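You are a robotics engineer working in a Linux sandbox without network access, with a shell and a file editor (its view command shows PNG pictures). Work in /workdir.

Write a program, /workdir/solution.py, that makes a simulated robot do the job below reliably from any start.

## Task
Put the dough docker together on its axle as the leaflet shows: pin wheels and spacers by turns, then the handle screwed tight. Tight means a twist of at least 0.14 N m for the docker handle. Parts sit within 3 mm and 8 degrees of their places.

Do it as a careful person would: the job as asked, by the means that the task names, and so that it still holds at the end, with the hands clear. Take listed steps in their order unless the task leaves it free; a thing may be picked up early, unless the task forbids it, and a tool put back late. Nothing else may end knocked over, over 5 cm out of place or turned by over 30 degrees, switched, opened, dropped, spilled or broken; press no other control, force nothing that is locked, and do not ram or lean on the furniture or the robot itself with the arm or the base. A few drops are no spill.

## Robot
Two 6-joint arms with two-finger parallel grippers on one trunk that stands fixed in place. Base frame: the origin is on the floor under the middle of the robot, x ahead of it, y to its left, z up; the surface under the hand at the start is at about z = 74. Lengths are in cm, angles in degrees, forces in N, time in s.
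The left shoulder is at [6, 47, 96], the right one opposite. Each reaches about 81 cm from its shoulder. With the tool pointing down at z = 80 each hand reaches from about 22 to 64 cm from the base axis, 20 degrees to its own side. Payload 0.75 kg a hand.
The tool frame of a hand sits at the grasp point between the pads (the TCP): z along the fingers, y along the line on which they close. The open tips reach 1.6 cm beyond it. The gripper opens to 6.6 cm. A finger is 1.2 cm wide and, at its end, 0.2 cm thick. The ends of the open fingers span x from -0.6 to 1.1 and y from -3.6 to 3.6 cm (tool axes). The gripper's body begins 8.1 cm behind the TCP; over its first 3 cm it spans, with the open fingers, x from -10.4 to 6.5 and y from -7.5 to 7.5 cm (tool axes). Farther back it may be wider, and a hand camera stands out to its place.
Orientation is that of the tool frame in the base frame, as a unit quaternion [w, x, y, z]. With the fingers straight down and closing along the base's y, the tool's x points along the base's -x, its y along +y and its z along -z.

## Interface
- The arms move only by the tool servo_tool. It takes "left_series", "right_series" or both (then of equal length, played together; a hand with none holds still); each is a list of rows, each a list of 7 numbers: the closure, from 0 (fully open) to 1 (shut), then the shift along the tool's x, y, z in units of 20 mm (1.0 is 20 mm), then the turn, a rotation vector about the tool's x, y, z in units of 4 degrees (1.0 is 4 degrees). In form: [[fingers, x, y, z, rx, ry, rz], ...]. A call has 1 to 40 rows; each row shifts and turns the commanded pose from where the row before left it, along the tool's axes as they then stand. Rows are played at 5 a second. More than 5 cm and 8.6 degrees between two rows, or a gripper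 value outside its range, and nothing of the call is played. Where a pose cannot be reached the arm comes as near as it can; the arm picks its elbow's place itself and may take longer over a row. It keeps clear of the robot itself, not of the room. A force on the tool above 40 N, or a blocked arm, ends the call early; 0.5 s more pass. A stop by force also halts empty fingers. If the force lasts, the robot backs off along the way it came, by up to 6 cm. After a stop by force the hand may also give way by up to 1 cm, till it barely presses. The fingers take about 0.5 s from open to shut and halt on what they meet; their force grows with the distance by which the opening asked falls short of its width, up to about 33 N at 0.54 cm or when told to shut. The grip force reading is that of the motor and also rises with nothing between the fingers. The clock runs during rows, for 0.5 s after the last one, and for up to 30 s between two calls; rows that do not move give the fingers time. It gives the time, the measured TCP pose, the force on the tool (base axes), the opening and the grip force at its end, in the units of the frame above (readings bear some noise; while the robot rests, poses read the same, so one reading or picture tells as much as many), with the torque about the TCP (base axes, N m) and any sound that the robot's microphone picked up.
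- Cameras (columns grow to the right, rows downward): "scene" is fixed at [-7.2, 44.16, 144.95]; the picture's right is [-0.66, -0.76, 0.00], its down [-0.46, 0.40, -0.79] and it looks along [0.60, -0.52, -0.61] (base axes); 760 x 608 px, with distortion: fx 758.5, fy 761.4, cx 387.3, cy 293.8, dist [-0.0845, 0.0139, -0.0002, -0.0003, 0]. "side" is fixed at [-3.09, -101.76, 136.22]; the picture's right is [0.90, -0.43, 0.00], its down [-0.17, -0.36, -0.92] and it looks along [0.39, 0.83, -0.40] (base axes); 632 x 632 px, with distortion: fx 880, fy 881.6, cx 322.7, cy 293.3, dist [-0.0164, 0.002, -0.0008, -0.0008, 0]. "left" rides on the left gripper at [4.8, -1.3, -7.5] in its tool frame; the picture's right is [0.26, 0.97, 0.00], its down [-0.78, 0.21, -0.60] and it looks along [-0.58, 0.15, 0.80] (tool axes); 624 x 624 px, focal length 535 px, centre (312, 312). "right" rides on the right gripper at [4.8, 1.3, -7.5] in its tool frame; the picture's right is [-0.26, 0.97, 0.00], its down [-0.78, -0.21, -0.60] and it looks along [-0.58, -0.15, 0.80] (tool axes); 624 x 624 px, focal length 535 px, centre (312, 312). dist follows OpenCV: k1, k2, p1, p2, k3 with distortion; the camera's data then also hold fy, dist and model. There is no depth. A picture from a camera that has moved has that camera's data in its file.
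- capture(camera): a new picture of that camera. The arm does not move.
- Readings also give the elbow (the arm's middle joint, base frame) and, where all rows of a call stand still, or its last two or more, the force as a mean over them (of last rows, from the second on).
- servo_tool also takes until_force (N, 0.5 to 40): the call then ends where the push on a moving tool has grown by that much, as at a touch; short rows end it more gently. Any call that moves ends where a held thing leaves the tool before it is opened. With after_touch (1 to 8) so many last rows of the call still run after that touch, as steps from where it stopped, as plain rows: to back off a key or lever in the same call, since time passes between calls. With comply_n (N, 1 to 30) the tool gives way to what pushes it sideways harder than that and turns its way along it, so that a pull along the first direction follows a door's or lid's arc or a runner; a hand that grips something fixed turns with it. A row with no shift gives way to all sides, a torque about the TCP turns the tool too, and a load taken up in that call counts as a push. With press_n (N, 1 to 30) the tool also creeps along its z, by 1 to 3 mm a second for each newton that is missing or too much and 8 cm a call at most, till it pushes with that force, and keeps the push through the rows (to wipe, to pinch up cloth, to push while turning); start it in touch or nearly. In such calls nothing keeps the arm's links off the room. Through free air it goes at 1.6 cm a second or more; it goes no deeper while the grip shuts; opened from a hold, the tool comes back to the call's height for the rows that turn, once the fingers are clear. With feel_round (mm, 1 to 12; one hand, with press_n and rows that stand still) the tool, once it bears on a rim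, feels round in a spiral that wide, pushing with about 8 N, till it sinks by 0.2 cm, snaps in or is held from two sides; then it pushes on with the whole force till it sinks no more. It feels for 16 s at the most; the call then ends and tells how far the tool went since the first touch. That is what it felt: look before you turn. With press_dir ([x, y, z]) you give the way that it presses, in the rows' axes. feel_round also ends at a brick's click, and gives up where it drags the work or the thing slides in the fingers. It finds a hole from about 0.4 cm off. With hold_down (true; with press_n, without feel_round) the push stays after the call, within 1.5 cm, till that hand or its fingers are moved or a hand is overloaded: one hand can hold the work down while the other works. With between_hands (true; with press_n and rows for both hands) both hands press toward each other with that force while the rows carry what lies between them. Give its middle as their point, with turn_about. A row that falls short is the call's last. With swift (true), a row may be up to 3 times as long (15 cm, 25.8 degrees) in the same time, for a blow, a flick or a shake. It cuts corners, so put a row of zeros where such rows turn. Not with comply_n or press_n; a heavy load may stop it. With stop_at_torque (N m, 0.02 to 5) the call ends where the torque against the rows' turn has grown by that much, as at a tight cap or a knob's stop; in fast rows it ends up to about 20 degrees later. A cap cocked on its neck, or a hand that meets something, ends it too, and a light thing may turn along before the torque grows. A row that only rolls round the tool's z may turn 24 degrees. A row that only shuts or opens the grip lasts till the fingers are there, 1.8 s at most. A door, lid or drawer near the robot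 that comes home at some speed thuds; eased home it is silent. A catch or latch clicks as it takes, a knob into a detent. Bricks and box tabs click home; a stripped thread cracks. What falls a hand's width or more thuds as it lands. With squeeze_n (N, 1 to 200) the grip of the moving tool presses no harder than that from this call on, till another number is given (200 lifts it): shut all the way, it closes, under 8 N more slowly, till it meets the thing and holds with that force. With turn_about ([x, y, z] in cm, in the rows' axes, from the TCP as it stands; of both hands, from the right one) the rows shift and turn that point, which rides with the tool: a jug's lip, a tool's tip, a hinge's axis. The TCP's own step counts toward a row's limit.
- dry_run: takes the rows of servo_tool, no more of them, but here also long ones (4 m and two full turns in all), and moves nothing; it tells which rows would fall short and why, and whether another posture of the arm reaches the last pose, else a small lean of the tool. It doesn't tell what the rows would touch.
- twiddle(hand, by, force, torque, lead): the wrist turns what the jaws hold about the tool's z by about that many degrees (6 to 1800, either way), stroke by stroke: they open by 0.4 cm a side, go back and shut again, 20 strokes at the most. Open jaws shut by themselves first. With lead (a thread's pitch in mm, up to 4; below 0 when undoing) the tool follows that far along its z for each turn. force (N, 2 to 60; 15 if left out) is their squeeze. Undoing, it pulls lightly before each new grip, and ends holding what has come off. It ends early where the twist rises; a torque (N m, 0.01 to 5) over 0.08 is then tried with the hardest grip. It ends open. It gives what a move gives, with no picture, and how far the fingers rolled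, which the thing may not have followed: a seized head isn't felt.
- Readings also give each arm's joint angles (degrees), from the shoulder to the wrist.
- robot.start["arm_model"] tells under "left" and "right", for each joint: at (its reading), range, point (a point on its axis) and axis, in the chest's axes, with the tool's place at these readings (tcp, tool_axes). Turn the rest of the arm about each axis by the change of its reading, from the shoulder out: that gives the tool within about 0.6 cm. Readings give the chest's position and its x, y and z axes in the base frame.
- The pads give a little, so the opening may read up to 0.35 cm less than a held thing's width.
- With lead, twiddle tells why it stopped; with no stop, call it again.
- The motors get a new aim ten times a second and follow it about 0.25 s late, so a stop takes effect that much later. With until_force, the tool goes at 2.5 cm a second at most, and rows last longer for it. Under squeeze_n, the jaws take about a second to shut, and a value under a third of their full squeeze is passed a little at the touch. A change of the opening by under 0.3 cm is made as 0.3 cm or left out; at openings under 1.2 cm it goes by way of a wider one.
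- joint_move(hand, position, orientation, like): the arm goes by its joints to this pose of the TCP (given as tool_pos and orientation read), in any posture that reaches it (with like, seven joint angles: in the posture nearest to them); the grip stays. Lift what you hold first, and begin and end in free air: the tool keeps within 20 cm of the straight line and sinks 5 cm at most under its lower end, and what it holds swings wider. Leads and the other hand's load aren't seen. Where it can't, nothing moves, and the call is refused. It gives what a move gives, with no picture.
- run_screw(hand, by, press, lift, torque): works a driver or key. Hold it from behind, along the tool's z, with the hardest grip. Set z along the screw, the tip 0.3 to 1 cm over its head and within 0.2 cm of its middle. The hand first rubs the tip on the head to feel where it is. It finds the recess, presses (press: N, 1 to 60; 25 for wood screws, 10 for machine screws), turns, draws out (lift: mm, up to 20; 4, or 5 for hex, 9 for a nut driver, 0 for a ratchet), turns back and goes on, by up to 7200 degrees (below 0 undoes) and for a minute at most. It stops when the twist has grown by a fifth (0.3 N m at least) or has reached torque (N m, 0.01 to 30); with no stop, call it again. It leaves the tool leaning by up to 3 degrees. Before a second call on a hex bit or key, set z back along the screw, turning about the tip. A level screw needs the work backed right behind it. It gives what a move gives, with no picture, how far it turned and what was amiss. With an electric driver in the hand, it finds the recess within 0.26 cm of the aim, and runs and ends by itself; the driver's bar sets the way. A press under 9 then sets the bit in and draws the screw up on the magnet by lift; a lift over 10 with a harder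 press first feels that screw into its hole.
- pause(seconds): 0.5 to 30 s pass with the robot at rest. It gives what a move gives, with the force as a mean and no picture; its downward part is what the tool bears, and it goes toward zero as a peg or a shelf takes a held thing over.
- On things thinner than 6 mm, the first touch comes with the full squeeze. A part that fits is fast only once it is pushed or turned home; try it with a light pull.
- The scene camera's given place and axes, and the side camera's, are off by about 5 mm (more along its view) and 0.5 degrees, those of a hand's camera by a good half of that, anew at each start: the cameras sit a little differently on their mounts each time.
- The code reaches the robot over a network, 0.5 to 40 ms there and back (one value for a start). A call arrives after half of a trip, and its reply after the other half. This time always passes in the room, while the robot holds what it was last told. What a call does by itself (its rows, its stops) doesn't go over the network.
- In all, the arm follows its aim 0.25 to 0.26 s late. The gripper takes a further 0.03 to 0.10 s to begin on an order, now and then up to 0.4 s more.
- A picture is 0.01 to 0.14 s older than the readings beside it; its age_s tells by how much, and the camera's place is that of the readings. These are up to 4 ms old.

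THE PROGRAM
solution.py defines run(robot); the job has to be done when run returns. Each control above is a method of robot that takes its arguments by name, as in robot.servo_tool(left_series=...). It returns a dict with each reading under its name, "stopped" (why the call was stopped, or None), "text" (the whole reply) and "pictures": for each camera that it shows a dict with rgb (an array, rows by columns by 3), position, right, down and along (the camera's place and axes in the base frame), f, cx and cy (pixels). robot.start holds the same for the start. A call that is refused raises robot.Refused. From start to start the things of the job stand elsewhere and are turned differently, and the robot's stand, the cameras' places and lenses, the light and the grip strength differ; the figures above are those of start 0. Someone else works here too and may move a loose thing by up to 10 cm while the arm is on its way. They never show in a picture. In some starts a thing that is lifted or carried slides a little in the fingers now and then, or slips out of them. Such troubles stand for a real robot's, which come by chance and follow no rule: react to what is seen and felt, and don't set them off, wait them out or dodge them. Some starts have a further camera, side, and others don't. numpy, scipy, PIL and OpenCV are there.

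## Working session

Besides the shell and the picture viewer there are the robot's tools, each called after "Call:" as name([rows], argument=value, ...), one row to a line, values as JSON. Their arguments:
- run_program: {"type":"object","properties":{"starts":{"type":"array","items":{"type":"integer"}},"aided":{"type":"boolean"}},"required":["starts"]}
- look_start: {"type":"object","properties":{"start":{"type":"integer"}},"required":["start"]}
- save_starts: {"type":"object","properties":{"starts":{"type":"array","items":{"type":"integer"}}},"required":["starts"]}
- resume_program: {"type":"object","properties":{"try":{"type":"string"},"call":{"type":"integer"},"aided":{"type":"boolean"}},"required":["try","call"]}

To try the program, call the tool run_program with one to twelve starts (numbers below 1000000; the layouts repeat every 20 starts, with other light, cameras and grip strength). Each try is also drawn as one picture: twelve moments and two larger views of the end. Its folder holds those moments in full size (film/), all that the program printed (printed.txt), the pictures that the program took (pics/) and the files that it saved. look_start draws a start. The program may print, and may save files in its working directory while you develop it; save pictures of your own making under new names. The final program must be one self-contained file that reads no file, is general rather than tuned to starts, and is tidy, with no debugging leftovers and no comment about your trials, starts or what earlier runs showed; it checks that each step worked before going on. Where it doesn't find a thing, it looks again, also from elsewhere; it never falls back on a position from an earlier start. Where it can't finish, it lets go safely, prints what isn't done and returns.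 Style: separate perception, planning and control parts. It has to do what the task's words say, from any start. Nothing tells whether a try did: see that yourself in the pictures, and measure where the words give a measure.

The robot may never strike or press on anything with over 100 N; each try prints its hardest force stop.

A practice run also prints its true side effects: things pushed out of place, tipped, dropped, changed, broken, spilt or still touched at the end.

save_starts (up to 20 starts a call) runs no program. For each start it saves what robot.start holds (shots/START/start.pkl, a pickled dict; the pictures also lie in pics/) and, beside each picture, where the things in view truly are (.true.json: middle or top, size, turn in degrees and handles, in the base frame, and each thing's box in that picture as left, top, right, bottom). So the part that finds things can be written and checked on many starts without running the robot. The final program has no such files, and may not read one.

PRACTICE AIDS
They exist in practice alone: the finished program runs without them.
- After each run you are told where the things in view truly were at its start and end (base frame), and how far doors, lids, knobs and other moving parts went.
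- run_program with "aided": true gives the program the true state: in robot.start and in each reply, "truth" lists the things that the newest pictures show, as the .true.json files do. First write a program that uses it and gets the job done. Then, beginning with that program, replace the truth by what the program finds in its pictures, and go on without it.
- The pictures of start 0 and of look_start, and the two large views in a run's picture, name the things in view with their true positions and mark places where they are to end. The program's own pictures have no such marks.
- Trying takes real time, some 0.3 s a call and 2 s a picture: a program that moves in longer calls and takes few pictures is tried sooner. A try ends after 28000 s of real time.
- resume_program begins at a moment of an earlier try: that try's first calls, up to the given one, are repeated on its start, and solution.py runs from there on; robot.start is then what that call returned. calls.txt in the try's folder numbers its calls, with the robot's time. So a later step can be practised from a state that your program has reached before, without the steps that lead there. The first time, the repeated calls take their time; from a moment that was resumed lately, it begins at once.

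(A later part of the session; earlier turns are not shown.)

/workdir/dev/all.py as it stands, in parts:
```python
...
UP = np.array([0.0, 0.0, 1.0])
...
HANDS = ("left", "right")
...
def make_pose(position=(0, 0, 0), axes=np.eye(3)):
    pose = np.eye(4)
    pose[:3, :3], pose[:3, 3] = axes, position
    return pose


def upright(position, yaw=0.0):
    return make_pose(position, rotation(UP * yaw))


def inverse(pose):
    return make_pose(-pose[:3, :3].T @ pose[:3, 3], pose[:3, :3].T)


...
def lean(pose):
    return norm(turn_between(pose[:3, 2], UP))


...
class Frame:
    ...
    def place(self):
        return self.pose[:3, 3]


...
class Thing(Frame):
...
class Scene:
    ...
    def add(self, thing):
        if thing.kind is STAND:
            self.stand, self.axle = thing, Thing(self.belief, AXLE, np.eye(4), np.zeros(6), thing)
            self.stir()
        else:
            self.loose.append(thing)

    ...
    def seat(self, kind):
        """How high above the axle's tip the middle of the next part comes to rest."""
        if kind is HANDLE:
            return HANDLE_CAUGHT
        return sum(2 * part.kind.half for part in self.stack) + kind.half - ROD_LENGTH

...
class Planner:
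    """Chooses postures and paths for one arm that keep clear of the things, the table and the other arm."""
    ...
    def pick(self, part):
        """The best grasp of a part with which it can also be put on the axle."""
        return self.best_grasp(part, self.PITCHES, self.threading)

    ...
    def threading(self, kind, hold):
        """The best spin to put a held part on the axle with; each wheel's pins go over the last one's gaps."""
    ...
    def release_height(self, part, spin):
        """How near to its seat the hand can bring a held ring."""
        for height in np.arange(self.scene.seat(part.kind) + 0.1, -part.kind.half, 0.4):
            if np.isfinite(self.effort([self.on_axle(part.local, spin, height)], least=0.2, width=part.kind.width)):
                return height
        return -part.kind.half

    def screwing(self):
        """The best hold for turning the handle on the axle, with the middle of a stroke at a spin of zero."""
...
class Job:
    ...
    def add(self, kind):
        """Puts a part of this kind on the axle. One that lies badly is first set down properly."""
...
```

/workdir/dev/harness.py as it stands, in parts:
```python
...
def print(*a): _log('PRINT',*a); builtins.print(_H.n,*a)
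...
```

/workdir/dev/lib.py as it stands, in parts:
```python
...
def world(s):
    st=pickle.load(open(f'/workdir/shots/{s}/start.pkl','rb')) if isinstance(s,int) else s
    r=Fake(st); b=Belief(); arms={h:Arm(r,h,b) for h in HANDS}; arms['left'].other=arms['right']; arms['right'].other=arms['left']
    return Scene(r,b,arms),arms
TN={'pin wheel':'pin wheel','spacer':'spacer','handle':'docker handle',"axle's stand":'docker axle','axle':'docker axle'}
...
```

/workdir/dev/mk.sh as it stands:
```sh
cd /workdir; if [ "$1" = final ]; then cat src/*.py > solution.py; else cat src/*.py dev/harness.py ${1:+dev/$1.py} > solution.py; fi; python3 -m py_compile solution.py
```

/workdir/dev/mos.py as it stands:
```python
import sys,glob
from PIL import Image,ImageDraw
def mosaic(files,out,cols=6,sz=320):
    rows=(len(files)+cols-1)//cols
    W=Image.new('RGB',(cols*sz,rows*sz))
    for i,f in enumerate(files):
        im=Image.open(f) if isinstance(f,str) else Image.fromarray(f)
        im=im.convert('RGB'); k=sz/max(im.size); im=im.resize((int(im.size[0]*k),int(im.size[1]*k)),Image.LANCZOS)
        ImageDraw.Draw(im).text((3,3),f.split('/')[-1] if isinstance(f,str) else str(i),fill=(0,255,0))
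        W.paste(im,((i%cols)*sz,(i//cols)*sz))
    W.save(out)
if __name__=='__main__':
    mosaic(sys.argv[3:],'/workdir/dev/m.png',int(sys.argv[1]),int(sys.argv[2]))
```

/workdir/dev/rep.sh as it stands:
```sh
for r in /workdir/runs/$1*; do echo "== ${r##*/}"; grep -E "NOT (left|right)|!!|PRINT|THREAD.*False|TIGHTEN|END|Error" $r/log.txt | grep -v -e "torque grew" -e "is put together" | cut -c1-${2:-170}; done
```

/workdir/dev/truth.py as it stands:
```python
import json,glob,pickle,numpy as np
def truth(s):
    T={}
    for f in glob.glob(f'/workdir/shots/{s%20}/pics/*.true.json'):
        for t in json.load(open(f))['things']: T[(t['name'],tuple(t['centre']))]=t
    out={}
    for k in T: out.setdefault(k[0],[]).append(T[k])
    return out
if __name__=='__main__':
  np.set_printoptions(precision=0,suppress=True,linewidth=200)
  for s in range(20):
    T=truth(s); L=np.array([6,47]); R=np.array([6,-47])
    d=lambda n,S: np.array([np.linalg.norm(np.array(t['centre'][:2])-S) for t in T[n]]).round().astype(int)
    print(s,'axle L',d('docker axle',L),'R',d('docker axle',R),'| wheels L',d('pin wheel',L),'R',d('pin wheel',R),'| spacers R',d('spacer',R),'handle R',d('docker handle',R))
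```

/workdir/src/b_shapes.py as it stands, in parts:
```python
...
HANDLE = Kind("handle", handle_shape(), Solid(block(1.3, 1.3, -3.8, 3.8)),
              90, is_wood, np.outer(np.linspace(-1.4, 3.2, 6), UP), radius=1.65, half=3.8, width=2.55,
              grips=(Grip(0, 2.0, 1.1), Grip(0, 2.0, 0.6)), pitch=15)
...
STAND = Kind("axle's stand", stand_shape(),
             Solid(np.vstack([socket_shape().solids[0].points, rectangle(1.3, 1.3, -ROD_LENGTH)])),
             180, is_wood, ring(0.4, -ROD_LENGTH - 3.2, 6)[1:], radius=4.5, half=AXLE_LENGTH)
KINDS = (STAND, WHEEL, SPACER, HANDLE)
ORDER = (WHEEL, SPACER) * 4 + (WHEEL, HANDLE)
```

```bash
cd /workdir/dev && export OMP_NUM_THREADS=1 OPENBLAS_NUM_THREADS=1 && cat >> lib.py <<'E'
def trueworld(s):
    sc,arms=world(s); T=truth(s)
    for a in arms.values(): a.hand.joints=Planner.PARKED
    t=T['docker axle'][0]; sc.add(Thing(sc.belief,STAND,upright([*t['centre'][:2],95],t['yaw']),np.zeros(6)))
    for k in KINDS[1:]:
        for t in T[TN[k.name]]: sc.add(Thing(sc.belief,k,upright(t['centre'],t['yaw']),np.zeros(6)))
    return sc,arms
E
cat > p3.py <<'E'
from lib import *
import multiprocessing as mp
def one(s):
    sc,arms=trueworld(s); P={h:Planner(sc,a) for h,a in arms.items()}; out=[]; t0=time.time()
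    for k in ORDER:
        c=[(g.cost,h,g,p) for h in HANDS for p in sc.loose if p.kind is k and (g:=P[h].pick(p))]
        if not c: out.append(k.name+' NONE'); p=[p for p in sc.loose if p.kind is k][0]
        else:
            cost,h,g,p=min(c,key=lambda x:x[0]); hold=min([inverse(g.plan)@f for f in k.faces],key=lambda x:x[2,2]); p2=Thing(sc.belief,k,hold,np.zeros(6),arms[h].hand)
            th=P[h].threading(k,hold)
            out.append(f"{k.name[0]}{h[0].upper()}{180-lean(g.plan):.0f}:{cost:.1f}"+(f"+{P[h].release_height(p2,th.plan)-sc.seat(k):.1f}" if k is not HANDLE and P[h].release_height(p2,th.plan)-sc.seat(k)>.15 else ''))
        sc.loose.remove(p); sc.empty_pegs.append(make_pose([*p.place[:2],76])); sc.stack.append(Thing(sc.belief,k,upright(UP*sc.seat(k)),np.zeros(6),sc.axle))
    out.append(str([(round(c.cost,1),round(180-lean(c.plan))) for h in HANDS if (c:=P[h].screwing())]))
    return f"{s} {time.time()-t0:.0f}s "+' '.join(out)
for l in mp.Pool(2).imap(one,range(20)): print(l,flush=True)
E
time python3 p3.py
```

```text
0 30s pR30:0.1 sR22:1.2+1.7 pL40:2.5 sR15:1.4+0.5 pL40:2.5 sR15:1.5+0.5 pL40:2.6 sR15:1.9+0.5 pL40:2.8 hR22:0.5 [(4.8, 30)]
1 52s pR30:1.1 sR8:2.4+2.1 pR22:0.5+0.9 sR15:2.7+0.5 pR30:0.3 sR15:2.8+0.5 pR30:0.2 sR15:3.2+0.5 pR45:4.7 hR15:0.3 [(0.3, 180)]
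2 34s pR30:1.5 sR8:2.6+2.1 pR22:0.4+0.9 sR15:2.9+0.5 pR30:0.3 sR15:3.1+0.5 pL30:1.7 sR15:3.4+0.5 pL30:2.4 hR15:0.2 [(10.2, 45), (0.3, 180)]
3 27s pR30:0.6 sR15:2.0+2.1 pR30:0.3 sR15:2.4+0.5 pL22:0.7 sR8:2.5+0.5 pL22:1.3 sR15:2.9+0.5 pL22:2.2 hR15:0.4 [(7.0, 35), (0.6, 8)]
4 22s pR30:0.4 sL30:1.2+0.5 pL22:0.7+0.9 sR15:1.5+0.5 pR35:0.9 sR15:1.8+0.5 pL15:1.6 sR15:2.4+0.5 pL15:2.2 hR15:0.3 [(3.0, 22), (2.6, 22)]
5 40s pR30:2.4 sR15:3.0+2.1 pR22:0.4+0.9 sR15:3.2+0.5 pR22:0.5 sR15:3.5+0.5 pR22:1.0 sR22:3.7+0.5 pR22:1.0 hR8:0.3 [(0.3, 180)]
6 29s pR30:0.3 sR15:2.0+2.1 pR22:0.5+0.9 sR15:2.4+0.5 pR35:0.2 sR15:2.5+0.5 pL30:0.8 sR15:2.9+0.5 pL30:1.9 hR15:0.2 [(12.7, 45), (2.6, 22)]
7 35s pR30:1.1 sR15:2.4+2.1 pL22:0.9+0.9 sR15:2.6+0.5 pR35:1.0 sR15:3.0+0.5 pL15:1.8 sR15:3.2+0.5 pL22:2.2 hR15:0.1 [(4.6, 30), (0.3, 180)]
8 43s pR30:1.6 sR8:2.4+2.1 pR22:0.5+0.9 sR15:2.7+0.5 pR22:0.4 sR15:2.9+0.5 pR22:0.5 sR15:3.2+0.5 pR22:1.3 hR15:0.5 [(0.3, 180)]
9 39s pR30:1.3 sR15:1.7+2.1 pR22:0.4+0.9 sR15:2.2+0.5 pR22:0.3 sR15:2.3+0.5 pR22:0.5 sR15:2.8+0.5 pR22:0.9 hR15:0.4 [(0.3, 180)]
10 43s pR30:2.1 sR15:2.6+2.1 pR22:0.4+0.9 sR15:2.8+0.5 pR22:0.4 sR15:3.1+0.5 pR22:0.4 sR15:3.4+0.5 pR22:1.0 hR15:0.1 [(0.3, 180)]
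11 31s pL30:1.5 sR15:2.9+2.1 pR22:0.4+0.9 sR15:3.1+0.5 pR30:0.3 sR15:3.4+0.5 pR35:0.9 sR15:3.6+0.5 pL30:2.1 hR15:0.2 [(10.2, 45), (0.3, 180)]
12 43s pR30:2.2 sR15:2.7+2.1 pR22:0.3+0.9 sR15:2.8+0.5 pR22:0.8 sR15:3.2+0.5 pR22:0.6 sR15:3.3+0.5 pR22:0.9 hR15:0.0 [(0.3, 180)]
13 46s pR30:2.4 sR15:2.7+2.1 pR22:0.5+0.9 sR15:2.7+0.5 pR22:0.4 sR15:3.3+0.5 pR22:0.5 sR15:3.3+0.5 pR22:0.4 hR15:0.0 [(0.3, 180)]
14 37s pR30:1.7 sR15:2.1+2.1 pR22:0.3+0.9 sR15:2.3+0.5 pR22:0.5 sR15:2.6+0.5 pR22:0.6 sR15:2.9+0.5 pR22:0.9 hR15:0.1 [(0.3, 180)]
15 39s pR30:1.1 sR15:1.9+2.1 pR22:0.4+0.9 sR15:2.3+0.5 pR30:0.3 sR8:2.4+0.5 pR30:0.1 sR15:2.8+0.5 pR40:2.4 hR15:0.2 [(0.3, 180)]
16 29s pR30:0.7 sL30:1.1+0.5 pL22:0.4+0.9 sR15:1.7+0.5 pL15:1.2 sR15:2.1+0.5 pL15:1.2 sR15:2.7+0.5 pL15:2.1 hR15:0.1 [(1.4, 15), (1.4, 15)]
17 33s pR30:0.5 sR15:2.0+2.1 pR22:0.5+0.9 sR15:2.1+0.5 pL40:2.3 sR15:2.7+0.5 pR40:1.8 sR15:2.7+0.5 pL40:2.9 hR15:0.0 [(0.6, 8)]
18 29s pR30:0.1 sR15:2.0+2.1 pL30:0.2 sR15:2.2+0.5 pL30:1.3 sR15:2.7+0.5 pL30:1.4 sR15:2.8+0.5 pL30:2.0 hR15:0.0 [(2.6, 22)]
19 32s pL35:1.3 sR15:2.6+2.1 pR22:0.5+0.9 sR15:2.6+0.5 pR30:0.3 sR15:3.1+0.5 pL35:2.0 sR15:3.2+0.5 pR40:1.8 hR15:0.0 [(0.3, 180)]
real	6m14.145s
user	11m52.557s
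sys	0m0.554s
```

```bash
cd /workdir && sh dev/mk.sh
```

```text
(no output)
```

Call:
run_program(starts=[141,149,145,154,155,156,157,158,159,140,144,146], aided=true)

```text
start 141: the program ran to its end; ended at 716 s after 438 calls; force stops 0; side effects: none; picture: runs/017_start141/film.png
truly, at the start (base frame, cm): pin wheel middle [30.8, 4.9, 76.7], turned -87.0 degrees; spacer middle [32.5, -27.3, 76.5], turned -12.0 degrees; pin wheel middle [39.6, 5.4, 76.7], turned -76.0 degrees; spacer middle [30.9, -35.1, 76.5], turned -12.0 degrees; pin wheel middle [48.4, 5.9, 76.7], turned -65.0 degrees; spacer middle [39.9, -28.8, 76.5], turned -12.0 degrees; pin wheel middle [34.7, 14.4, 76.7], turned -54.0 degrees; spacer middle [38.3, -36.6, 76.5], turned -12.0 degrees; pin wheel middle [43.5, 14.8, 76.7], turned -43.0 degrees; docker handle middle [47.4, -34.4, 79.8], turned -102.0 degrees; docker axle middle [45.5, -15.5, 84.9], turned -90.0 degrees; peg board middle [39.3, 10.0, 75.4], turned -87.0 degrees; peg board middle [39.6, -32.8, 75.4], turned -102.0 degrees
truly, at the end (base frame, cm): pin wheel middle [45.5, -15.5, 85.5], turned -137.0 degrees; spacer middle [45.5, -15.5, 89.0], turned 64.0 degrees; pin wheel middle [45.5, -15.5, 87.8], turned -93.0 degrees; spacer middle [45.5, -15.5, 91.4], turned 91.0 degrees; pin wheel middle [45.5, -15.5, 90.2], turned -77.0 degrees; spacer middle [45.5, -15.5, 84.3], turned 64.0 degrees; pin wheel middle [45.5, -15.5, 83.1], turned -93.0 degrees; spacer middle [45.5, -15.5, 86.7], turned 85.0 degrees; pin wheel middle [45.5, -15.5, 92.6], turned -62.0 degrees; docker handle middle [45.5, -15.5, 97.4], turned -47.0 degrees; peg board middle [39.4, -32.9, 75.4], turned -102.0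 degrees; docker axle middle [45.5, -15.5, 84.9], turned -92.0 degrees
438 The dough docker is put together and its handle is tight.

start 149: the program ran to its end; ended at 721 s after 446 calls; force stops 0; side effects: none; picture: runs/017_start149/film.png
truly, at the start (base frame, cm): pin wheel middle [32.0, -3.7, 76.7], turned -81.0 degrees; spacer middle [42.5, -28.4, 76.5], turned -33.0 degrees; pin wheel middle [40.7, -2.4, 76.7], turned -70.0 degrees; spacer middle [38.1, -35.1, 76.5], turned -33.0 degrees; pin wheel middle [49.4, -1.0, 76.7], turned -59.0 degrees; spacer middle [48.8, -32.5, 76.5], turned -33.0 degrees; pin wheel middle [35.0, 6.1, 76.7], turned -48.0 degrees; spacer middle [44.4, -39.2, 76.5], turned -33.0 degrees; pin wheel middle [43.7, 7.4, 76.7], turned -37.0 degrees; docker handle middle [53.7, -40.5, 79.8], turned -123.0 degrees; docker axle middle [45.5, -15.5, 84.9], turned -90.0 degrees; peg board middle [40.0, 2.2, 75.4], turned -81.0 degrees; peg board middle [47.0, -36.1, 75.4], turned -123.0 degrees
truly, at the end (base frame, cm): pin wheel middle [45.5, -15.5, 92.6], turned -124.0 degrees; spacer middle [45.5, -15.5, 86.7], turned -51.0 degrees; pin wheel middle [45.5, -15.5, 90.2], turned -79.0 degrees; spacer middle [45.5, -15.5, 91.4], turned -34.0 degrees; pin wheel middle [45.5, -15.5, 85.5], turned -78.0 degrees; spacer middle [45.5, -15.5, 84.3], turned -23.0 degrees; pin wheel middle [45.5, -15.5, 87.8], turned -63.0 degrees; spacer middle [45.5, -15.5, 89.0], turned 38.0 degrees; pin wheel middle [45.5, -15.5, 83.1], turned -33.0 degrees; docker handle middle [45.5, -15.5, 97.4], turned -47.0 degrees; peg board middle [47.1, -36.0, 75.4], turned -123.0 degrees; docker axle middle [45.5, -15.5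, 84.9], turned -93.0 degrees
446 The dough docker is put together and its handle is tight.

start 145: the program ran to its end; ended at 761 s after 435 calls; force stops 0; side effects: none; picture: runs/017_start145/film.png
truly, at the start (base frame, cm): pin wheel middle [31.8, -4.5, 76.7], turned -105.0 degrees; spacer middle [28.0, -36.8, 76.5], turned -10.0 degrees; pin wheel middle [40.3, -6.7, 76.7], turned -94.0 degrees; spacer middle [26.6, -44.6, 76.5], turned -10.0 degrees; pin wheel middle [48.8, -9.0, 76.7], turned -83.0 degrees; spacer middle [35.3, -38.1, 76.5], turned -10.0 degrees; pin wheel middle [38.4, 3.3, 76.7], turned -72.0 degrees; spacer middle [34.0, -45.9, 76.5], turned -10.0 degrees; pin wheel middle [46.9, 1.1, 76.7], turned -61.0 degrees; docker handle middle [43.0, -43.5, 79.8], turned -100.0 degrees; docker axle middle [40.5, -20.5, 84.9], turned -90.0 degrees; peg board middle [41.5, -2.3, 75.4], turned -105.0 degrees; peg board middle [35.1, -42.1, 75.4], turned -100.0 degrees; docker leaflet middle [73.6, -11.2, 87.3], turned -85.0 degrees
truly, at the end (base frame, cm): pin wheel middle [40.5, -20.5, 92.6], turned -63.0 degrees; spacer middle [40.5, -20.5, 89.0], turned 78.0 degrees; pin wheel middle [40.5, -20.5, 90.2], turned -78.0 degrees; spacer middle [40.5, -20.5, 91.4], turned 108.0 degrees; pin wheel middle [40.5, -20.5, 87.8], turned -63.0 degrees; spacer middle [40.5, -20.5, 84.3], turned 83.0 degrees; pin wheel middle [40.5, -20.5, 83.1], turned -92.0 degrees; spacer middle [40.5, -20.5, 86.7], turned 97.0 degrees; pin wheel middle [40.5, -20.5, 85.5], turned -78.0 degrees; docker handle middle [40.5, -20.5, 97.4], turned -63.0 degrees; peg board middle [35.0, -42.3, 75.4], turned -100.0 degrees; docker axle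 middle [40.5, -20.5, 84.9], turned -93.0 degrees
216 Trying again, as the arm was held up on its way.
217 Trying again, as the part is not between the fingers.
435 The dough docker is put together and its handle is tight.

start 154: the program ran to its end; ended at 793 s after 472 calls; force stops 0; side effects: none; picture: runs/017_start154/film.png
truly, at the start (base frame, cm): pin wheel middle [34.4, -4.2, 76.7], turned -98.0 degrees; spacer middle [39.4, -35.8, 76.5], turned -16.0 degrees; pin wheel middle [43.1, -5.4, 76.7], turned -87.0 degrees; spacer middle [37.2, -43.5, 76.5], turned -16.0 degrees; pin wheel middle [51.8, -6.7, 76.7], turned -76.0 degrees; spacer middle [46.6, -37.9, 76.5], turned -16.0 degrees; pin wheel middle [40.0, 4.3, 76.7], turned -65.0 degrees; spacer middle [44.4, -45.6, 76.5], turned -16.0 degrees; pin wheel middle [48.7, 3.1, 76.7], turned -54.0 degrees; docker handle middle [53.7, -44.1, 79.8], turned -106.0 degrees; docker axle middle [45.5, -20.5, 84.9], turned -90.0 degrees; peg board middle [43.7, -0.9, 75.4], turned -98.0 degrees
truly, at the end (base frame, cm): pin wheel middle [45.5, -20.5, 90.2], turned -136.0 degrees; spacer middle [45.5, -20.5, 89.0], turned -62.0 degrees; pin wheel middle [45.5, -20.5, 92.6], turned -31.0 degrees; spacer middle [45.5, -20.5, 91.4], turned -61.0 degrees; pin wheel middle [45.5, -20.5, 87.8], turned -62.0 degrees; spacer middle [45.5, -20.5, 84.3], turned -33.0 degrees; pin wheel middle [45.5, -20.5, 83.1], turned -123.0 degrees; spacer middle [45.5, -20.5, 86.7], turned -38.0 degrees; pin wheel middle [45.5, -20.5, 85.5], turned -78.0 degrees; docker handle middle [45.5, -20.5, 97.4], turned -62.0 degrees; peg board middle [46.0, -42.0, 75.4], turned -106.0 degrees;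 docker axle middle [45.5, -20.5, 84.9], turned -92.0 degrees
244 Trying again, as the arm was held up on its way.
245 Trying again, as the part is not between the fingers.
327 Trying again, as the fingers did not close squarely on the pin wheel.
472 The dough docker is put together and its handle is tight.

start 155: the program ran to its end; ended at 727 s after 455 calls; force stops 0; side effects: none; picture: runs/017_start155/film.png
truly, at the start (base frame, cm): pin wheel middle [31.2, 3.5, 76.7], turned -82.0 degrees; spacer middle [38.3, -27.4, 76.5], turned -10.0 degrees; pin wheel middle [39.9, 4.8, 76.7], turned -71.0 degrees; spacer middle [36.9, -35.3, 76.5], turned -10.0 degrees; pin wheel middle [48.6, 6.1, 76.7], turned -60.0 degrees; spacer middle [45.7, -28.8, 76.5], turned -10.0 degrees; pin wheel middle [34.2, 13.3, 76.7], turned -49.0 degrees; spacer middle [44.3, -36.6, 76.5], turned -10.0 degrees; pin wheel middle [42.9, 14.6, 76.7], turned -38.0 degrees; docker handle middle [53.4, -34.2, 79.8], turned -100.0 degrees; docker axle middle [45.5, -15.5, 84.9], turned -90.0 degrees; peg board middle [39.2, 9.4, 75.4], turned -82.0 degrees; peg board middle [45.5, -32.8, 75.4], turned -100.0 degrees
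truly, at the end (base frame, cm): pin wheel middle [45.5, -15.5, 85.5], turned -107.0 degrees; spacer middle [45.5, -15.5, 89.0], turned -71.0 degrees; pin wheel middle [45.5, -15.5, 87.8], turned -92.0 degrees; spacer middle [45.5, -15.5, 91.4], turned -60.0 degrees; pin wheel middle [45.5, -15.5, 90.2], turned -77.0 degrees; spacer middle [45.5, -15.5, 84.3], turned -29.0 degrees; pin wheel middle [45.5, -15.5, 83.1], turned -62.0 degrees; spacer middle [45.5, -15.5, 86.7], turned -24.0 degrees; pin wheel middle [45.5, -15.5, 92.6], turned -61.0 degrees; docker handle middle [45.5, -15.5, 97.4], turned -48.0 degrees; peg board middle [45.4, -32.7, 75.4], turned -100.0 degrees; docker axle middle [45.5, -15.5, 84.9], turned -93.0 degrees
333 Trying again, as things are no longer where they were.
455 The dough docker is put together and its handle is tight.

start 156: the program ran to its end; ended at 775 s after 469 calls; force stops 0; side effects: none; picture: runs/017_start156/film.png
truly, at the start (base frame, cm): pin wheel middle [29.1, 16.1, 76.7], turned -112.0 degrees; spacer middle [30.3, -17.2, 76.5], turned 16.0 degrees; pin wheel middle [37.2, 12.8, 76.7], turned -101.0 degrees; spacer middle [32.6, -24.9, 76.5], turned 16.0 degrees; pin wheel middle [45.4, 9.6, 76.7], turned -90.0 degrees; spacer middle [37.5, -15.1, 76.5], turned 16.0 degrees; pin wheel middle [36.6, 23.0, 76.7], turned -79.0 degrees; spacer middle [39.8, -22.8, 76.5], turned 16.0 degrees; pin wheel middle [44.7, 19.7, 76.7], turned -68.0 degrees; docker handle middle [46.8, -16.5, 79.8], turned -74.0 degrees; docker axle middle [35.5, -0.5, 84.9], turned -90.0 degrees; peg board middle [39.2, -18.8, 75.4], turned -74.0 degrees; peg board middle [38.9, 17.1, 75.4], turned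 -112.0 degrees; docker leaflet middle [70.3, -1.8, 87.3], turned -94.0 degrees
truly, at the end (base frame, cm): pin wheel middle [35.5, -0.5, 83.1], turned -123.0 degrees; spacer middle [35.5, -0.5, 84.3], turned 27.0 degrees; pin wheel middle [35.5, -0.5, 90.2], turned -139.0 degrees; spacer middle [35.5, -0.5, 91.4], turned 90.0 degrees; pin wheel middle [35.5, -0.5, 85.5], turned -139.0 degrees; spacer middle [35.5, -0.5, 86.7], turned 12.0 degrees; pin wheel middle [35.5, -0.5, 92.6], turned -151.0 degrees; spacer middle [35.5, -0.5, 89.0], turned -4.0 degrees; pin wheel middle [35.5, -0.5, 87.8], turned -94.0 degrees; docker handle middle [35.5, -0.5, 97.4], turned -32.0 degrees; peg board middle [38.9, -18.3, 75.4], turned -74.0 degrees; peg board middle [39.0, 16.9, 75.4], turned -111.0 degrees
469 The dough docker is put together and its handle is tight.

start 157: the program ran to its end; ended at 853 s after 534 calls; force stops 0; side effects: none; picture: runs/017_start157/film.png
truly, at the start (base frame, cm): pin wheel middle [40.9, 4.0, 76.7], turned -75.0 degrees; spacer middle [35.0, -28.3, 76.5], turned 23.0 degrees; pin wheel middle [49.4, 6.3, 76.7], turned -64.0 degrees; spacer middle [38.1, -35.7, 76.5], turned 23.0 degrees; pin wheel middle [57.9, 8.6, 76.7], turned -53.0 degrees; spacer middle [41.9, -25.5, 76.5], turned 23.0 degrees; pin wheel middle [42.8, 14.0, 76.7], turned -42.0 degrees; spacer middle [45.0, -32.9, 76.5], turned 23.0 degrees; pin wheel middle [51.3, 16.3, 76.7], turned -31.0 degrees; docker handle middle [51.3, -25.9, 79.8], turned -67.0 degrees; docker axle middle [45.5, -10.5, 84.9], turned -90.0 degrees; peg board middle [43.9, -29.0, 75.4], turned -67.0 degrees; peg board middle [48.2, 10.7, 75.4], turned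 -75.0 degrees
truly, at the end (base frame, cm): pin wheel middle [45.5, -10.5, 85.5], turned -108.0 degrees; spacer middle [45.5, -10.5, 91.4], turned -25.0 degrees; pin wheel middle [45.5, -10.5, 83.1], turned -62.0 degrees; spacer middle [45.5, -10.5, 89.0], turned -26.0 degrees; pin wheel middle [45.5, -10.5, 90.2], turned -48.0 degrees; spacer middle [45.5, -10.5, 86.7], turned -11.0 degrees; pin wheel middle [45.5, -10.5, 87.8], turned -93.0 degrees; spacer middle [45.5, -10.5, 84.3], turned 11.0 degrees; pin wheel middle [45.5, -10.5, 92.6], turned -124.0 degrees; docker handle middle [45.5, -10.5, 97.4], turned -47.0 degrees; peg board middle [43.8, -29.0, 75.4], turned -67.0 degrees
264 Trying again, as a place is out of reach.
280 Trying again, as the pin wheel is no longer where it was.
534 The dough docker is put together and its handle is tight.

start 158: the program ran to its end; ended at 759 s after 460 calls; force stops 0; side effects: none; picture: runs/017_start158/film.png
truly, at the start (base frame, cm): pin wheel middle [38.7, 12.5, 76.7], turned -103.0 degrees; spacer middle [32.3, -23.9, 76.5], turned 20.0 degrees; pin wheel middle [47.2, 10.6, 76.7], turned -92.0 degrees; spacer middle [35.0, -31.4, 76.5], turned 20.0 degrees; pin wheel middle [55.8, 8.7, 76.7], turned -81.0 degrees; spacer middle [39.3, -21.4, 76.5], turned 20.0 degrees; pin wheel middle [44.9, 20.5, 76.7], turned -70.0 degrees; spacer middle [42.0, -28.9, 76.5], turned 20.0 degrees; pin wheel middle [53.5, 18.6, 76.7], turned -59.0 degrees; docker handle middle [48.7, -22.2, 79.8], turned -70.0 degrees; docker axle middle [45.5, -5.5, 84.9], turned -90.0 degrees; peg board middle [48.2, 15.1, 75.4], turned -103.0 degrees; peg board middle [41.2, -25.0, 75.4], turned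 -70.0 degrees
truly, at the end (base frame, cm): pin wheel middle [45.5, -5.5, 83.1], turned -123.0 degrees; spacer middle [45.5, -5.5, 89.0], turned -42.0 degrees; pin wheel middle [45.5, -5.5, 87.8], turned -63.0 degrees; spacer middle [45.5, -5.5, 91.4], turned -26.0 degrees; pin wheel middle [45.5, -5.5, 85.5], turned -108.0 degrees; spacer middle [45.5, -5.5, 84.3], turned -14.0 degrees; pin wheel middle [45.5, -5.5, 92.6], turned -153.0 degrees; spacer middle [45.5, -5.5, 86.7], turned -13.0 degrees; pin wheel middle [45.5, -5.5, 90.2], turned -138.0 degrees; docker handle middle [45.5, -5.5, 97.4], turned -49.0 degrees; peg board middle [41.0, -25.0, 75.4], turned -71.0 degrees
460 The dough docker is put together and its handle is tight.

start 159: the program ran to its end; ended at 824 s after 500 calls; force stops 0; side effects: none; picture: runs/017_start159/film.png
truly, at the start (base frame, cm): pin wheel middle [37.1, 5.1, 76.7], turned -84.0 degrees; spacer middle [31.2, -34.0, 76.5], turned 15.0 degrees; pin wheel middle [45.9, 6.1, 76.7], turned -73.0 degrees; spacer middle [33.2, -41.8, 76.5], turned 15.0 degrees; pin wheel middle [54.6, 7.1, 76.7], turned -62.0 degrees; spacer middle [38.5, -32.2, 76.5], turned 15.0 degrees; pin wheel middle [40.5, 14.8, 76.7], turned -51.0 degrees; spacer middle [40.5, -39.9, 76.5], turned 15.0 degrees; pin wheel middle [49.2, 15.8, 76.7], turned -40.0 degrees; docker handle middle [47.7, -33.9, 79.8], turned -75.0 degrees; docker axle middle [40.5, -10.5, 84.9], turned -90.0 degrees; peg board middle [45.4, 10.7, 75.4], turned -84.0 degrees; peg board middle [40.0, -35.9, 75.4], turned -75.0 degrees
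truly, at the end (base frame, cm): pin wheel middle [40.5, -10.5, 85.5], turned -78.0 degrees; spacer middle [40.5, -10.5, 89.0], turned 105.0 degrees; pin wheel middle [40.5, -10.5, 83.1], turned -63.0 degrees; spacer middle [40.5, -10.5, 91.4], turned -174.0 degrees; pin wheel middle [40.5, -10.5, 87.8], turned -93.0 degrees; spacer middle [40.5, -10.5, 84.3], turned 88.0 degrees; pin wheel middle [40.5, -10.5, 90.2], turned -75.0 degrees; spacer middle [40.5, -10.5, 86.7], turned 102.0 degrees; pin wheel middle [40.5, -10.5, 92.6], turned -151.0 degrees; docker handle middle [40.5, -10.5, 97.4], turned -46.0 degrees; peg board middle [40.0, -35.9, 75.4], turned -75.0 degrees; docker axle middle [40.5, -10.5, 84.9], turned -93.0 degrees
100 Trying again, as the part is not between the fingers.
292 Trying again, as the part is not between the fingers.
500 The dough docker is put together and its handle is tight.

start 140: the program ran to its end; ended at 760 s after 460 calls; force stops 0; side effects: none; picture: runs/017_start140/film.png
truly, at the start (base frame, cm): pin wheel middle [38.5, 14.0, 76.7], turned -96.0 degrees; spacer middle [48.1, -23.4, 76.5], turned -10.0 degrees; pin wheel middle [47.3, 13.2, 76.7], turned -85.0 degrees; spacer middle [46.6, -31.3, 76.5], turned -10.0 degrees; pin wheel middle [56.1, 12.3, 76.7], turned -74.0 degrees; spacer middle [55.4, -24.8, 76.5], turned -10.0 degrees; pin wheel middle [43.8, 22.8, 76.7], turned -63.0 degrees; spacer middle [54.0, -32.6, 76.5], turned -10.0 degrees; pin wheel middle [52.6, 21.9, 76.7], turned -52.0 degrees; docker handle middle [63.1, -30.2, 79.8], turned -100.0 degrees; docker axle middle [50.5, -5.5, 84.9], turned -90.0 degrees; peg board middle [47.8, 17.8, 75.4], turned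 -96.0 degrees; peg board middle [55.2, -28.8, 75.4], turned -100.0 degrees
truly, at the end (base frame, cm): pin wheel middle [50.5, -5.5, 83.1], turned -123.0 degrees; spacer middle [50.5, -5.5, 89.0], turned -25.0 degrees; pin wheel middle [50.5, -5.5, 87.8], turned 178.0 degrees; spacer middle [50.5, -5.5, 91.4], turned -39.0 degrees; pin wheel middle [50.5, -5.5, 85.5], turned -137.0 degrees; spacer middle [50.5, -5.5, 84.3], turned 2.0 degrees; pin wheel middle [50.5, -5.5, 92.6], turned -178.0 degrees; spacer middle [50.5, -5.5, 86.7], turned 2.0 degrees; pin wheel middle [50.5, -5.5, 90.2], turned 20.0 degrees; docker handle middle [50.5, -5.5, 97.4], turned -47.0 degrees; peg board middle [55.2, -28.8, 75.4], turned -100.0 degrees; peg board middle [47.7, 17.7, 75.4], turned -95.0 degrees
460 The dough docker is put together and its handle is tight.

start 144: the program ran to its end; ended at 707 s after 447 calls; force stops 0; side effects: none; picture: runs/017_start144/film.png
truly, at the start (base frame, cm): pin wheel middle [29.2, 12.1, 76.7], turned -83.0 degrees; spacer middle [36.7, -15.2, 76.5], turned -4.0 degrees; pin wheel middle [37.9, 13.2, 76.7], turned -72.0 degrees; spacer middle [36.2, -23.2, 76.5], turned -4.0 degrees; pin wheel middle [46.6, 14.2, 76.7], turned -61.0 degrees; spacer middle [44.2, -15.7, 76.5], turned -4.0 degrees; pin wheel middle [32.4, 21.8, 76.7], turned -50.0 degrees; spacer middle [43.7, -23.7, 76.5], turned -4.0 degrees; pin wheel middle [41.2, 22.8, 76.7], turned -39.0 degrees; docker handle middle [52.5, -20.2, 79.8], turned -94.0 degrees; docker axle middle [40.5, -0.5, 84.9], turned -90.0 degrees; peg board middle [37.4, 17.7, 75.4], turned -83.0 degrees; peg board middle [44.5, -19.7, 75.4], turned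 -94.0 degrees
truly, at the end (base frame, cm): pin wheel middle [40.5, -0.5, 83.1], turned -93.0 degrees; spacer middle [40.5, -0.5, 89.0], turned -23.0 degrees; pin wheel middle [40.5, -0.5, 85.5], turned -48.0 degrees; spacer middle [40.5, -0.5, 91.4], turned 24.0 degrees; pin wheel middle [40.5, -0.5, 87.8], turned -93.0 degrees; spacer middle [40.5, -0.5, 84.3], turned 8.0 degrees; pin wheel middle [40.5, -0.5, 92.6], turned -124.0 degrees; spacer middle [40.5, -0.5, 86.7], turned 23.0 degrees; pin wheel middle [40.5, -0.5, 90.2], turned -109.0 degrees; docker handle middle [40.5, -0.5, 97.4], turned -48.0 degrees; peg board middle [37.3, 17.6, 75.4], turned -83.0 degrees; peg board middle [44.4, -19.8, 75.4], turned -94.0 degrees
447 The dough docker is put together and its handle is tight.

start 146: the program ran to its end; ended at 715 s after 431 calls; force stops 0; side effects: none; picture: runs/017_start146/film.png
truly, at the start (base frame, cm): pin wheel middle [34.2, 6.4, 76.7], turned -77.0 degrees; spacer middle [34.1, -24.4, 76.5], turned -1.0 degrees; pin wheel middle [42.7, 8.4, 76.7], turned -66.0 degrees; spacer middle [33.9, -32.4, 76.5], turned -1.0 degrees; pin wheel middle [51.3, 10.3, 76.7], turned -55.0 degrees; spacer middle [41.6, -24.6, 76.5], turned -1.0 degrees; pin wheel middle [36.4, 16.3, 76.7], turned -44.0 degrees; spacer middle [41.4, -32.6, 76.5], turned -1.0 degrees; pin wheel middle [44.9, 18.3, 76.7], turned -33.0 degrees; docker handle middle [50.0, -28.8, 79.8], turned -91.0 degrees; docker axle middle [45.5, -5.5, 84.9], turned -90.0 degrees; peg board middle [41.7, 12.8, 75.4], turned -77.0 degrees; peg board middle [42.0, -28.6, 75.4], turned -91.0 degrees; docker leaflet middle [71.8, -10.8, 87.3], turned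 -88.0 degrees
truly, at the end (base frame, cm): pin wheel middle [45.5, -5.5, 85.5], turned -78.0 degrees; spacer middle [45.5, -5.5, 84.3], turned -49.0 degrees; pin wheel middle [45.5, -5.5, 83.1], turned -62.0 degrees; spacer middle [45.5, -5.5, 91.4], turned -48.0 degrees; pin wheel middle [45.5, -5.5, 87.8], turned -33.0 degrees; spacer middle [45.5, -5.5, 86.7], turned -20.0 degrees; pin wheel middle [45.5, -5.5, 90.2], turned -48.0 degrees; spacer middle [45.5, -5.5, 89.0], turned -19.0 degrees; pin wheel middle [45.6, -5.5, 92.6], turned 28.0 degrees; docker handle middle [45.5, -5.5, 97.4], turned -47.0 degrees; peg board middle [42.0, -28.6, 75.4], turned -91.0 degrees
431 The dough docker is put together and its handle is tight.
```

```bash
cd /workdir; sh dev/rep.sh 017 200; cat dev/yaws.py dev/slides.py
```

```text
== 017_start140
455 TIGHTEN True friction 0.07 [0.01, 0.08, 0.28, 0.26, 0.25, 0.59] -3.1
460 END robot time 760.1 real 1622 cpu 94 pics 82
== 017_start141
337    NOT right axle fixed 0.00 sh 0.00 ev 0.12 [ 45.48 -15.91  94.96] lean 0.1 yaw -0.6 TRUE [45.5, -15.5, 84.9] -90.0 0
433 TIGHTEN True friction 0.06 [0.18, 0.26, 0.17, 0.25, 0.27, 0.3, 0.32, 0.33, 0.64] 1.5
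438 END robot time 716.5 real 1502 cpu 112 pics 85
== 017_start144
181    NOT left axle fixed 0.00 sh 0.00 ev 0.12 [41.07 -0.4  94.94] lean 0.1 yaw 0.1 TRUE [40.5, -0.5, 84.9] -90.0 0
241    NOT left axle fixed 0.00 sh 0.00 ev 0.12 [41.05 -0.43 94.93] lean 0.1 yaw 0.0 TRUE [40.5, -0.5, 84.9] -90.0 0
442 TIGHTEN True friction 0.06 [0.19, 0.19, 0.23, 0.28, 0.29, 0.32, 0.26, 0.71] -12.6
447 END robot time 707.4 real 1439 cpu 84 pics 81
== 017_start145
216   !! ['stopped in row 5 (right hand): the held thing left the tool; the commanded pose is now the measured one']
216 PRINT Trying again, as the arm was held up on its way.
217 PRINT Trying again, as the part is not between the fingers.
221    NOT right pin wheel fixed 0.12 sh 0.92 ev 0.12 [ 40.87 -20.34  90.24] lean 0.0 yaw -0.0 TRUE [40.5, -20.5, 87.9] -60.0 0
338    NOT right axle fixed 0.00 sh 0.00 ev 0.12 [ 40.87 -20.34  94.94] lean 0.0 yaw -0.1 TRUE [40.5, -20.5, 84.9] -90.0 0
430 TIGHTEN True friction 0.06 [0.06, 0.23, 0.25, 0.25, 0.31, 0.27, 0.29, 0.63] -12.8
435 END robot time 760.8 real 1585 cpu 121 pics 90
== 017_start146
321    NOT right axle fixed 0.00 sh 0.00 ev 0.12 [45.76 -5.04 94.95] lean 0.0 yaw 0.7 TRUE [45.5, -5.5, 84.9] -90.0 0
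426 TIGHTEN True friction 0.07 [0.17, 0.21, 0.26, 0.26, 0.24, 0.29, 0.3, 0.42, 0.8] -6.4
431 END robot time 714.7 real 1547 cpu 89 pics 81
== 017_start149
308    NOT right axle fixed 0.00 sh 0.00 ev 0.12 [ 45.83 -15.79  94.94] lean 0.0 yaw -0.3 TRUE [45.5, -15.5, 84.9] -90.0 0
441 TIGHTEN True friction 0.07 [0.13, 0.24, 0.23, 0.27, 0.26, 0.32, 0.28, 0.37, 0.76] 1.8
446 END robot time 720.7 real 1527 cpu 105 pics 82
== 017_start154
180    NOT right axle fixed 0.00 sh 0.00 ev 0.12 [ 45.57 -19.98  94.97] lean 0.1 yaw 0.4 TRUE [45.5, -20.5, 84.9] -90.0 0
244   !! ['heard: thud', 'stopped in row 4 (right hand): the held thing left the tool; the commanded pose is now the measured one']
244 PRINT Trying again, as the arm was held up on its way.
245 PRINT Trying again, as the part is not between the fingers.
250    NOT right pin wheel fixed 0.09 sh 0.92 ev 0.09 [ 45.57 -19.99  90.27] lean 0.0 yaw 0.5 TRUE [45.6, -20.5, 87.9] -60.0 0
327 PRINT Trying again, as the fingers did not close squarely on the pin wheel.
329    NOT right pin wheel fixed 0.11 sh 0.96 ev 0.11 [ 45.55 -20.    92.67] lean 0.1 yaw 0.5 TRUE [45.5, -20.5, 90.2] -135.0 0
467 TIGHTEN True friction 0.07 [0.1, 0.18, 0.19, 0.23, 0.28, 0.27, 0.31, 0.3, 0.58] -8.3
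472 END robot time 793.0 real 1623 cpu 124 pics 94
== 017_start155
11    NOT left handle loose 0.10 sh 1.00 ev 0.25 [ 35.25 -22.54  80.1 ] lean 3.6 yaw 78.3 TRUE [53.4, -34.2, 79.8] -100.0 0
200    NOT right handle loose 0.28 sh 0.64 ev 0.28 [ 35.69 -22.89  80.11] lean 3.9 yaw 79.0 TRUE [53.3, -34.1, 79.8] -100.0 0
333    NOT right handle loose 0.12 sh 1.00 ev 0.22 [ 35.74 -22.89  80.11] lean 4.0 yaw 79.1 TRUE [53.4, -34.1, 79.8] -100.0 0
333 PRINT Trying again, as things are no longer where they were.
335    NOT right handle fixed 0.15 sh 1.00 ev 0.15 [ 45.93 -15.47  97.85] lean 0.1 yaw -0.5 TRUE [53.4, -34.1, 79.8] -100.0 0
450 TIGHTEN True friction 0.08 [0.19, 0.21, 0.25, 0.28, 0.28, 0.31, 0.31, 0.3, 0.65] 0.9
455 END robot time 727.0 real 1545 cpu 114 pics 87
== 017_start156
349    NOT right axle fixed 0.33 sh 0.22 ev 0.45 [35.51 -0.18 94.94] lean 0.0 yaw 0.2 TRUE [35.5, -0.5, 84.9] -90.0 0
464 TIGHTEN True friction 0.08 [0.04, 0.22, 0.18, 0.24, 0.24, 0.3, 0.35, 0.31, 0.56] -1.8
469 END robot time 774.5 real 1653 cpu 94 pics 82
== 017_start157
245   !! ['left hand out of reach, approached as far as the arm can: row 4 (row 4: the arm is stretched; short by 1.0 cm and 0.0 degrees)']
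246    NOT left axle fixed 0.30 sh 0.07 ev 0.42 [ 46.39 -10.95  94.93] lean 0.0 yaw -0.8 TRUE [45.5, -10.5, 84.9] -90.0 0
264 PRINT Trying again, as a place is out of reach.
273    NOT left pin wheel fixed 0.15 sh 0.94 ev 0.25 [ 46.37 -10.95  90.23] lean 0.0 yaw -0.8 TRUE [45.5, -10.5, 87.9] -90.0 0
280    NOT right pin wheel loose 0.01 sh 1.00 ev 0.01 [34.72 -0.71 74.75] lean 0.3 yaw 19.7 TRUE [29.8, -5.3, 74.7] -28.0 0
280 PRINT Trying again, as the pin wheel is no longer where it was.
282    NOT right pin wheel fixed 0.11 sh 0.92 ev 0.11 [ 46.34 -10.96  90.23] lean 0.0 yaw -0.9 TRUE [45.5, -10.5, 87.9] -90.0 0
302    NOT right axle fixed 0.00 sh 0.00 ev 0.12 [ 46.34 -10.97  94.93] lean 0.1 yaw -0.9 TRUE [45.5, -10.5, 84.9] -90.0 0
419    NOT right axle fixed 0.00 sh 0.00 ev 0.12 [ 46.35 -11.    94.93] lean 0.0 yaw -0.9 TRUE [45.5, -10.5, 84.9] -90.0 0
529 TIGHTEN True friction 0.08 [0.16, 0.19, 0.25, 0.24, 0.27, 0.31, 0.3, 0.29, 0.77] -2.4
534 END robot time 852.8 real 1701 cpu 122 pics 95
== 017_start158
344    NOT right axle fixed 0.00 sh 0.00 ev 0.12 [45.41 -5.17 94.95] lean 0.0 yaw 0.2 TRUE [45.5, -5.5, 84.9] -90.0 0
455 TIGHTEN True friction 0.06 [0.19, 0.22, 0.24, 0.28, 0.25, 0.3, 0.3, 0.5] -6.7
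460 END robot time 759.0 real 1563 cpu 95 pics 83
== 017_start159
98   !! ['stopped in row 5 (right hand): the held thing left the tool; the commanded pose is now the measured one']
99    NOT right pin wheel held 0.10 sh 0.79 ev 0.15 [37.    5.35 78.87] lean 0.7 yaw 7.0 TRUE [37.2, 5.2, 76.7] -84.0 0
100 PRINT Trying again, as the part is not between the fingers.
104    NOT right pin wheel fixed 0.17 sh 0.93 ev 0.20 [ 40.39 -10.13  85.44] lean 0.0 yaw 0.4 TRUE [40.5, -10.5, 83.1] -60.0 0
292   !! ['heard: thud', 'stopped in row 21 (right hand): the held thing left the tool; the commanded pose is now the measured one']
292 PRINT Trying again, as the part is not between the fingers.
296    NOT right spacer fixed 0.28 sh 0.63 ev 0.28 [ 40.51 -10.16  91.44] lean 0.0 yaw 0.9 TRUE [40.5, -10.5, 89.1] 108.0 0
391    NOT right axle fixed 0.00 sh 0.00 ev 0.12 [ 40.48 -10.17  94.95] lean 0.0 yaw 1.1 TRUE [40.5, -10.5, 84.9] -90.0 0
495 TIGHTEN True friction 0.05 [0.02, 0.25, 0.24, 0.26, 0.28, 0.25, 0.31, 0.56] -4.6
500 END robot time 823.9 real 1641 cpu 118 pics 92
import pickle,sys,glob,numpy as np
for run in sys.argv[1:]:
  for d in sorted(glob.glob(f'/workdir/runs/{run}*')):
    L=pickle.load(open(d+'/log.pkl','rb')); last=None; print(d[-12:],end=': ')
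    for n,(c,a,r) in enumerate(L['calls'],1):
        if c=='capture':
            T=r['truth']; A=[t for t in L['start']['truth'] if t['name']=='docker axle'][0]
            W=sorted([t for t in T if t['name']=='pin wheel' and np.hypot(*(np.array(t['centre'])-A['centre'])[:2])<.4 and t['centre'][2]<93],key=lambda t:t['centre'][2])
            y={round((t['centre'][2]-83.1)/2.4):0 for t in W}
            for t in W: k=round((t['centre'][2]-83.1)/2.4); y[k]=int((t['yaw']-15*k+15)%30-15)
            for t in T:
                if t['name']=='docker axle': y['a']=int(t['yaw']+90)
            y={**(last or {}),**y}
            if y!=last: print(n,' '.join(f'{k}:{v}' for k,v in y.items() if (last or {}).get(k)!=v),end=' | ')
            last=y
    print()
from lib import *
for run in sys.argv[1:]:
  for d in sorted(glob.glob(f'/workdir/runs/{run}*')):
    L=pickle.load(open(d+'/log.pkl','rb')); last=None; out=[]; minx=99
    for p in L['pics']:
        f=[f for f in p['fits'] if f[3]][:1]
        if p.get('width') is None or p['width']>6 or not f or norm(f[0][1][:3,3])>13: last=None; continue
        loc=p['mount']@f[0][1]
        if last is not None:
            dd=norm(loc[:3,3]-last[:3,3]); a=norm(turn_between(loc[:3,2],last[:3,2]))
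            if dd>.15 or a>5: out.append(f"{p['n']} {f[0][0][:1]} {(loc-last)[:3,3]} {a:.0f}deg")
        last=loc
    # boards
    B={}
    for c,a,r in [(0,0,L['start'])]+L['calls']:
        for t in r.get('truth') or []:
            if t['name'] in('peg board','docker leaflet'):
                k=[k for k in B if k[0]==t['name'] and norm(np.array(k[1])-t['centre'])<14]
                k=k[0] if k else (t['name'],tuple(t['centre'])); B[k]=max(B.get(k,0),round(norm(np.array(k[1])-t['centre']),1))
    print(d[-12:],list(B.values()),out)
```

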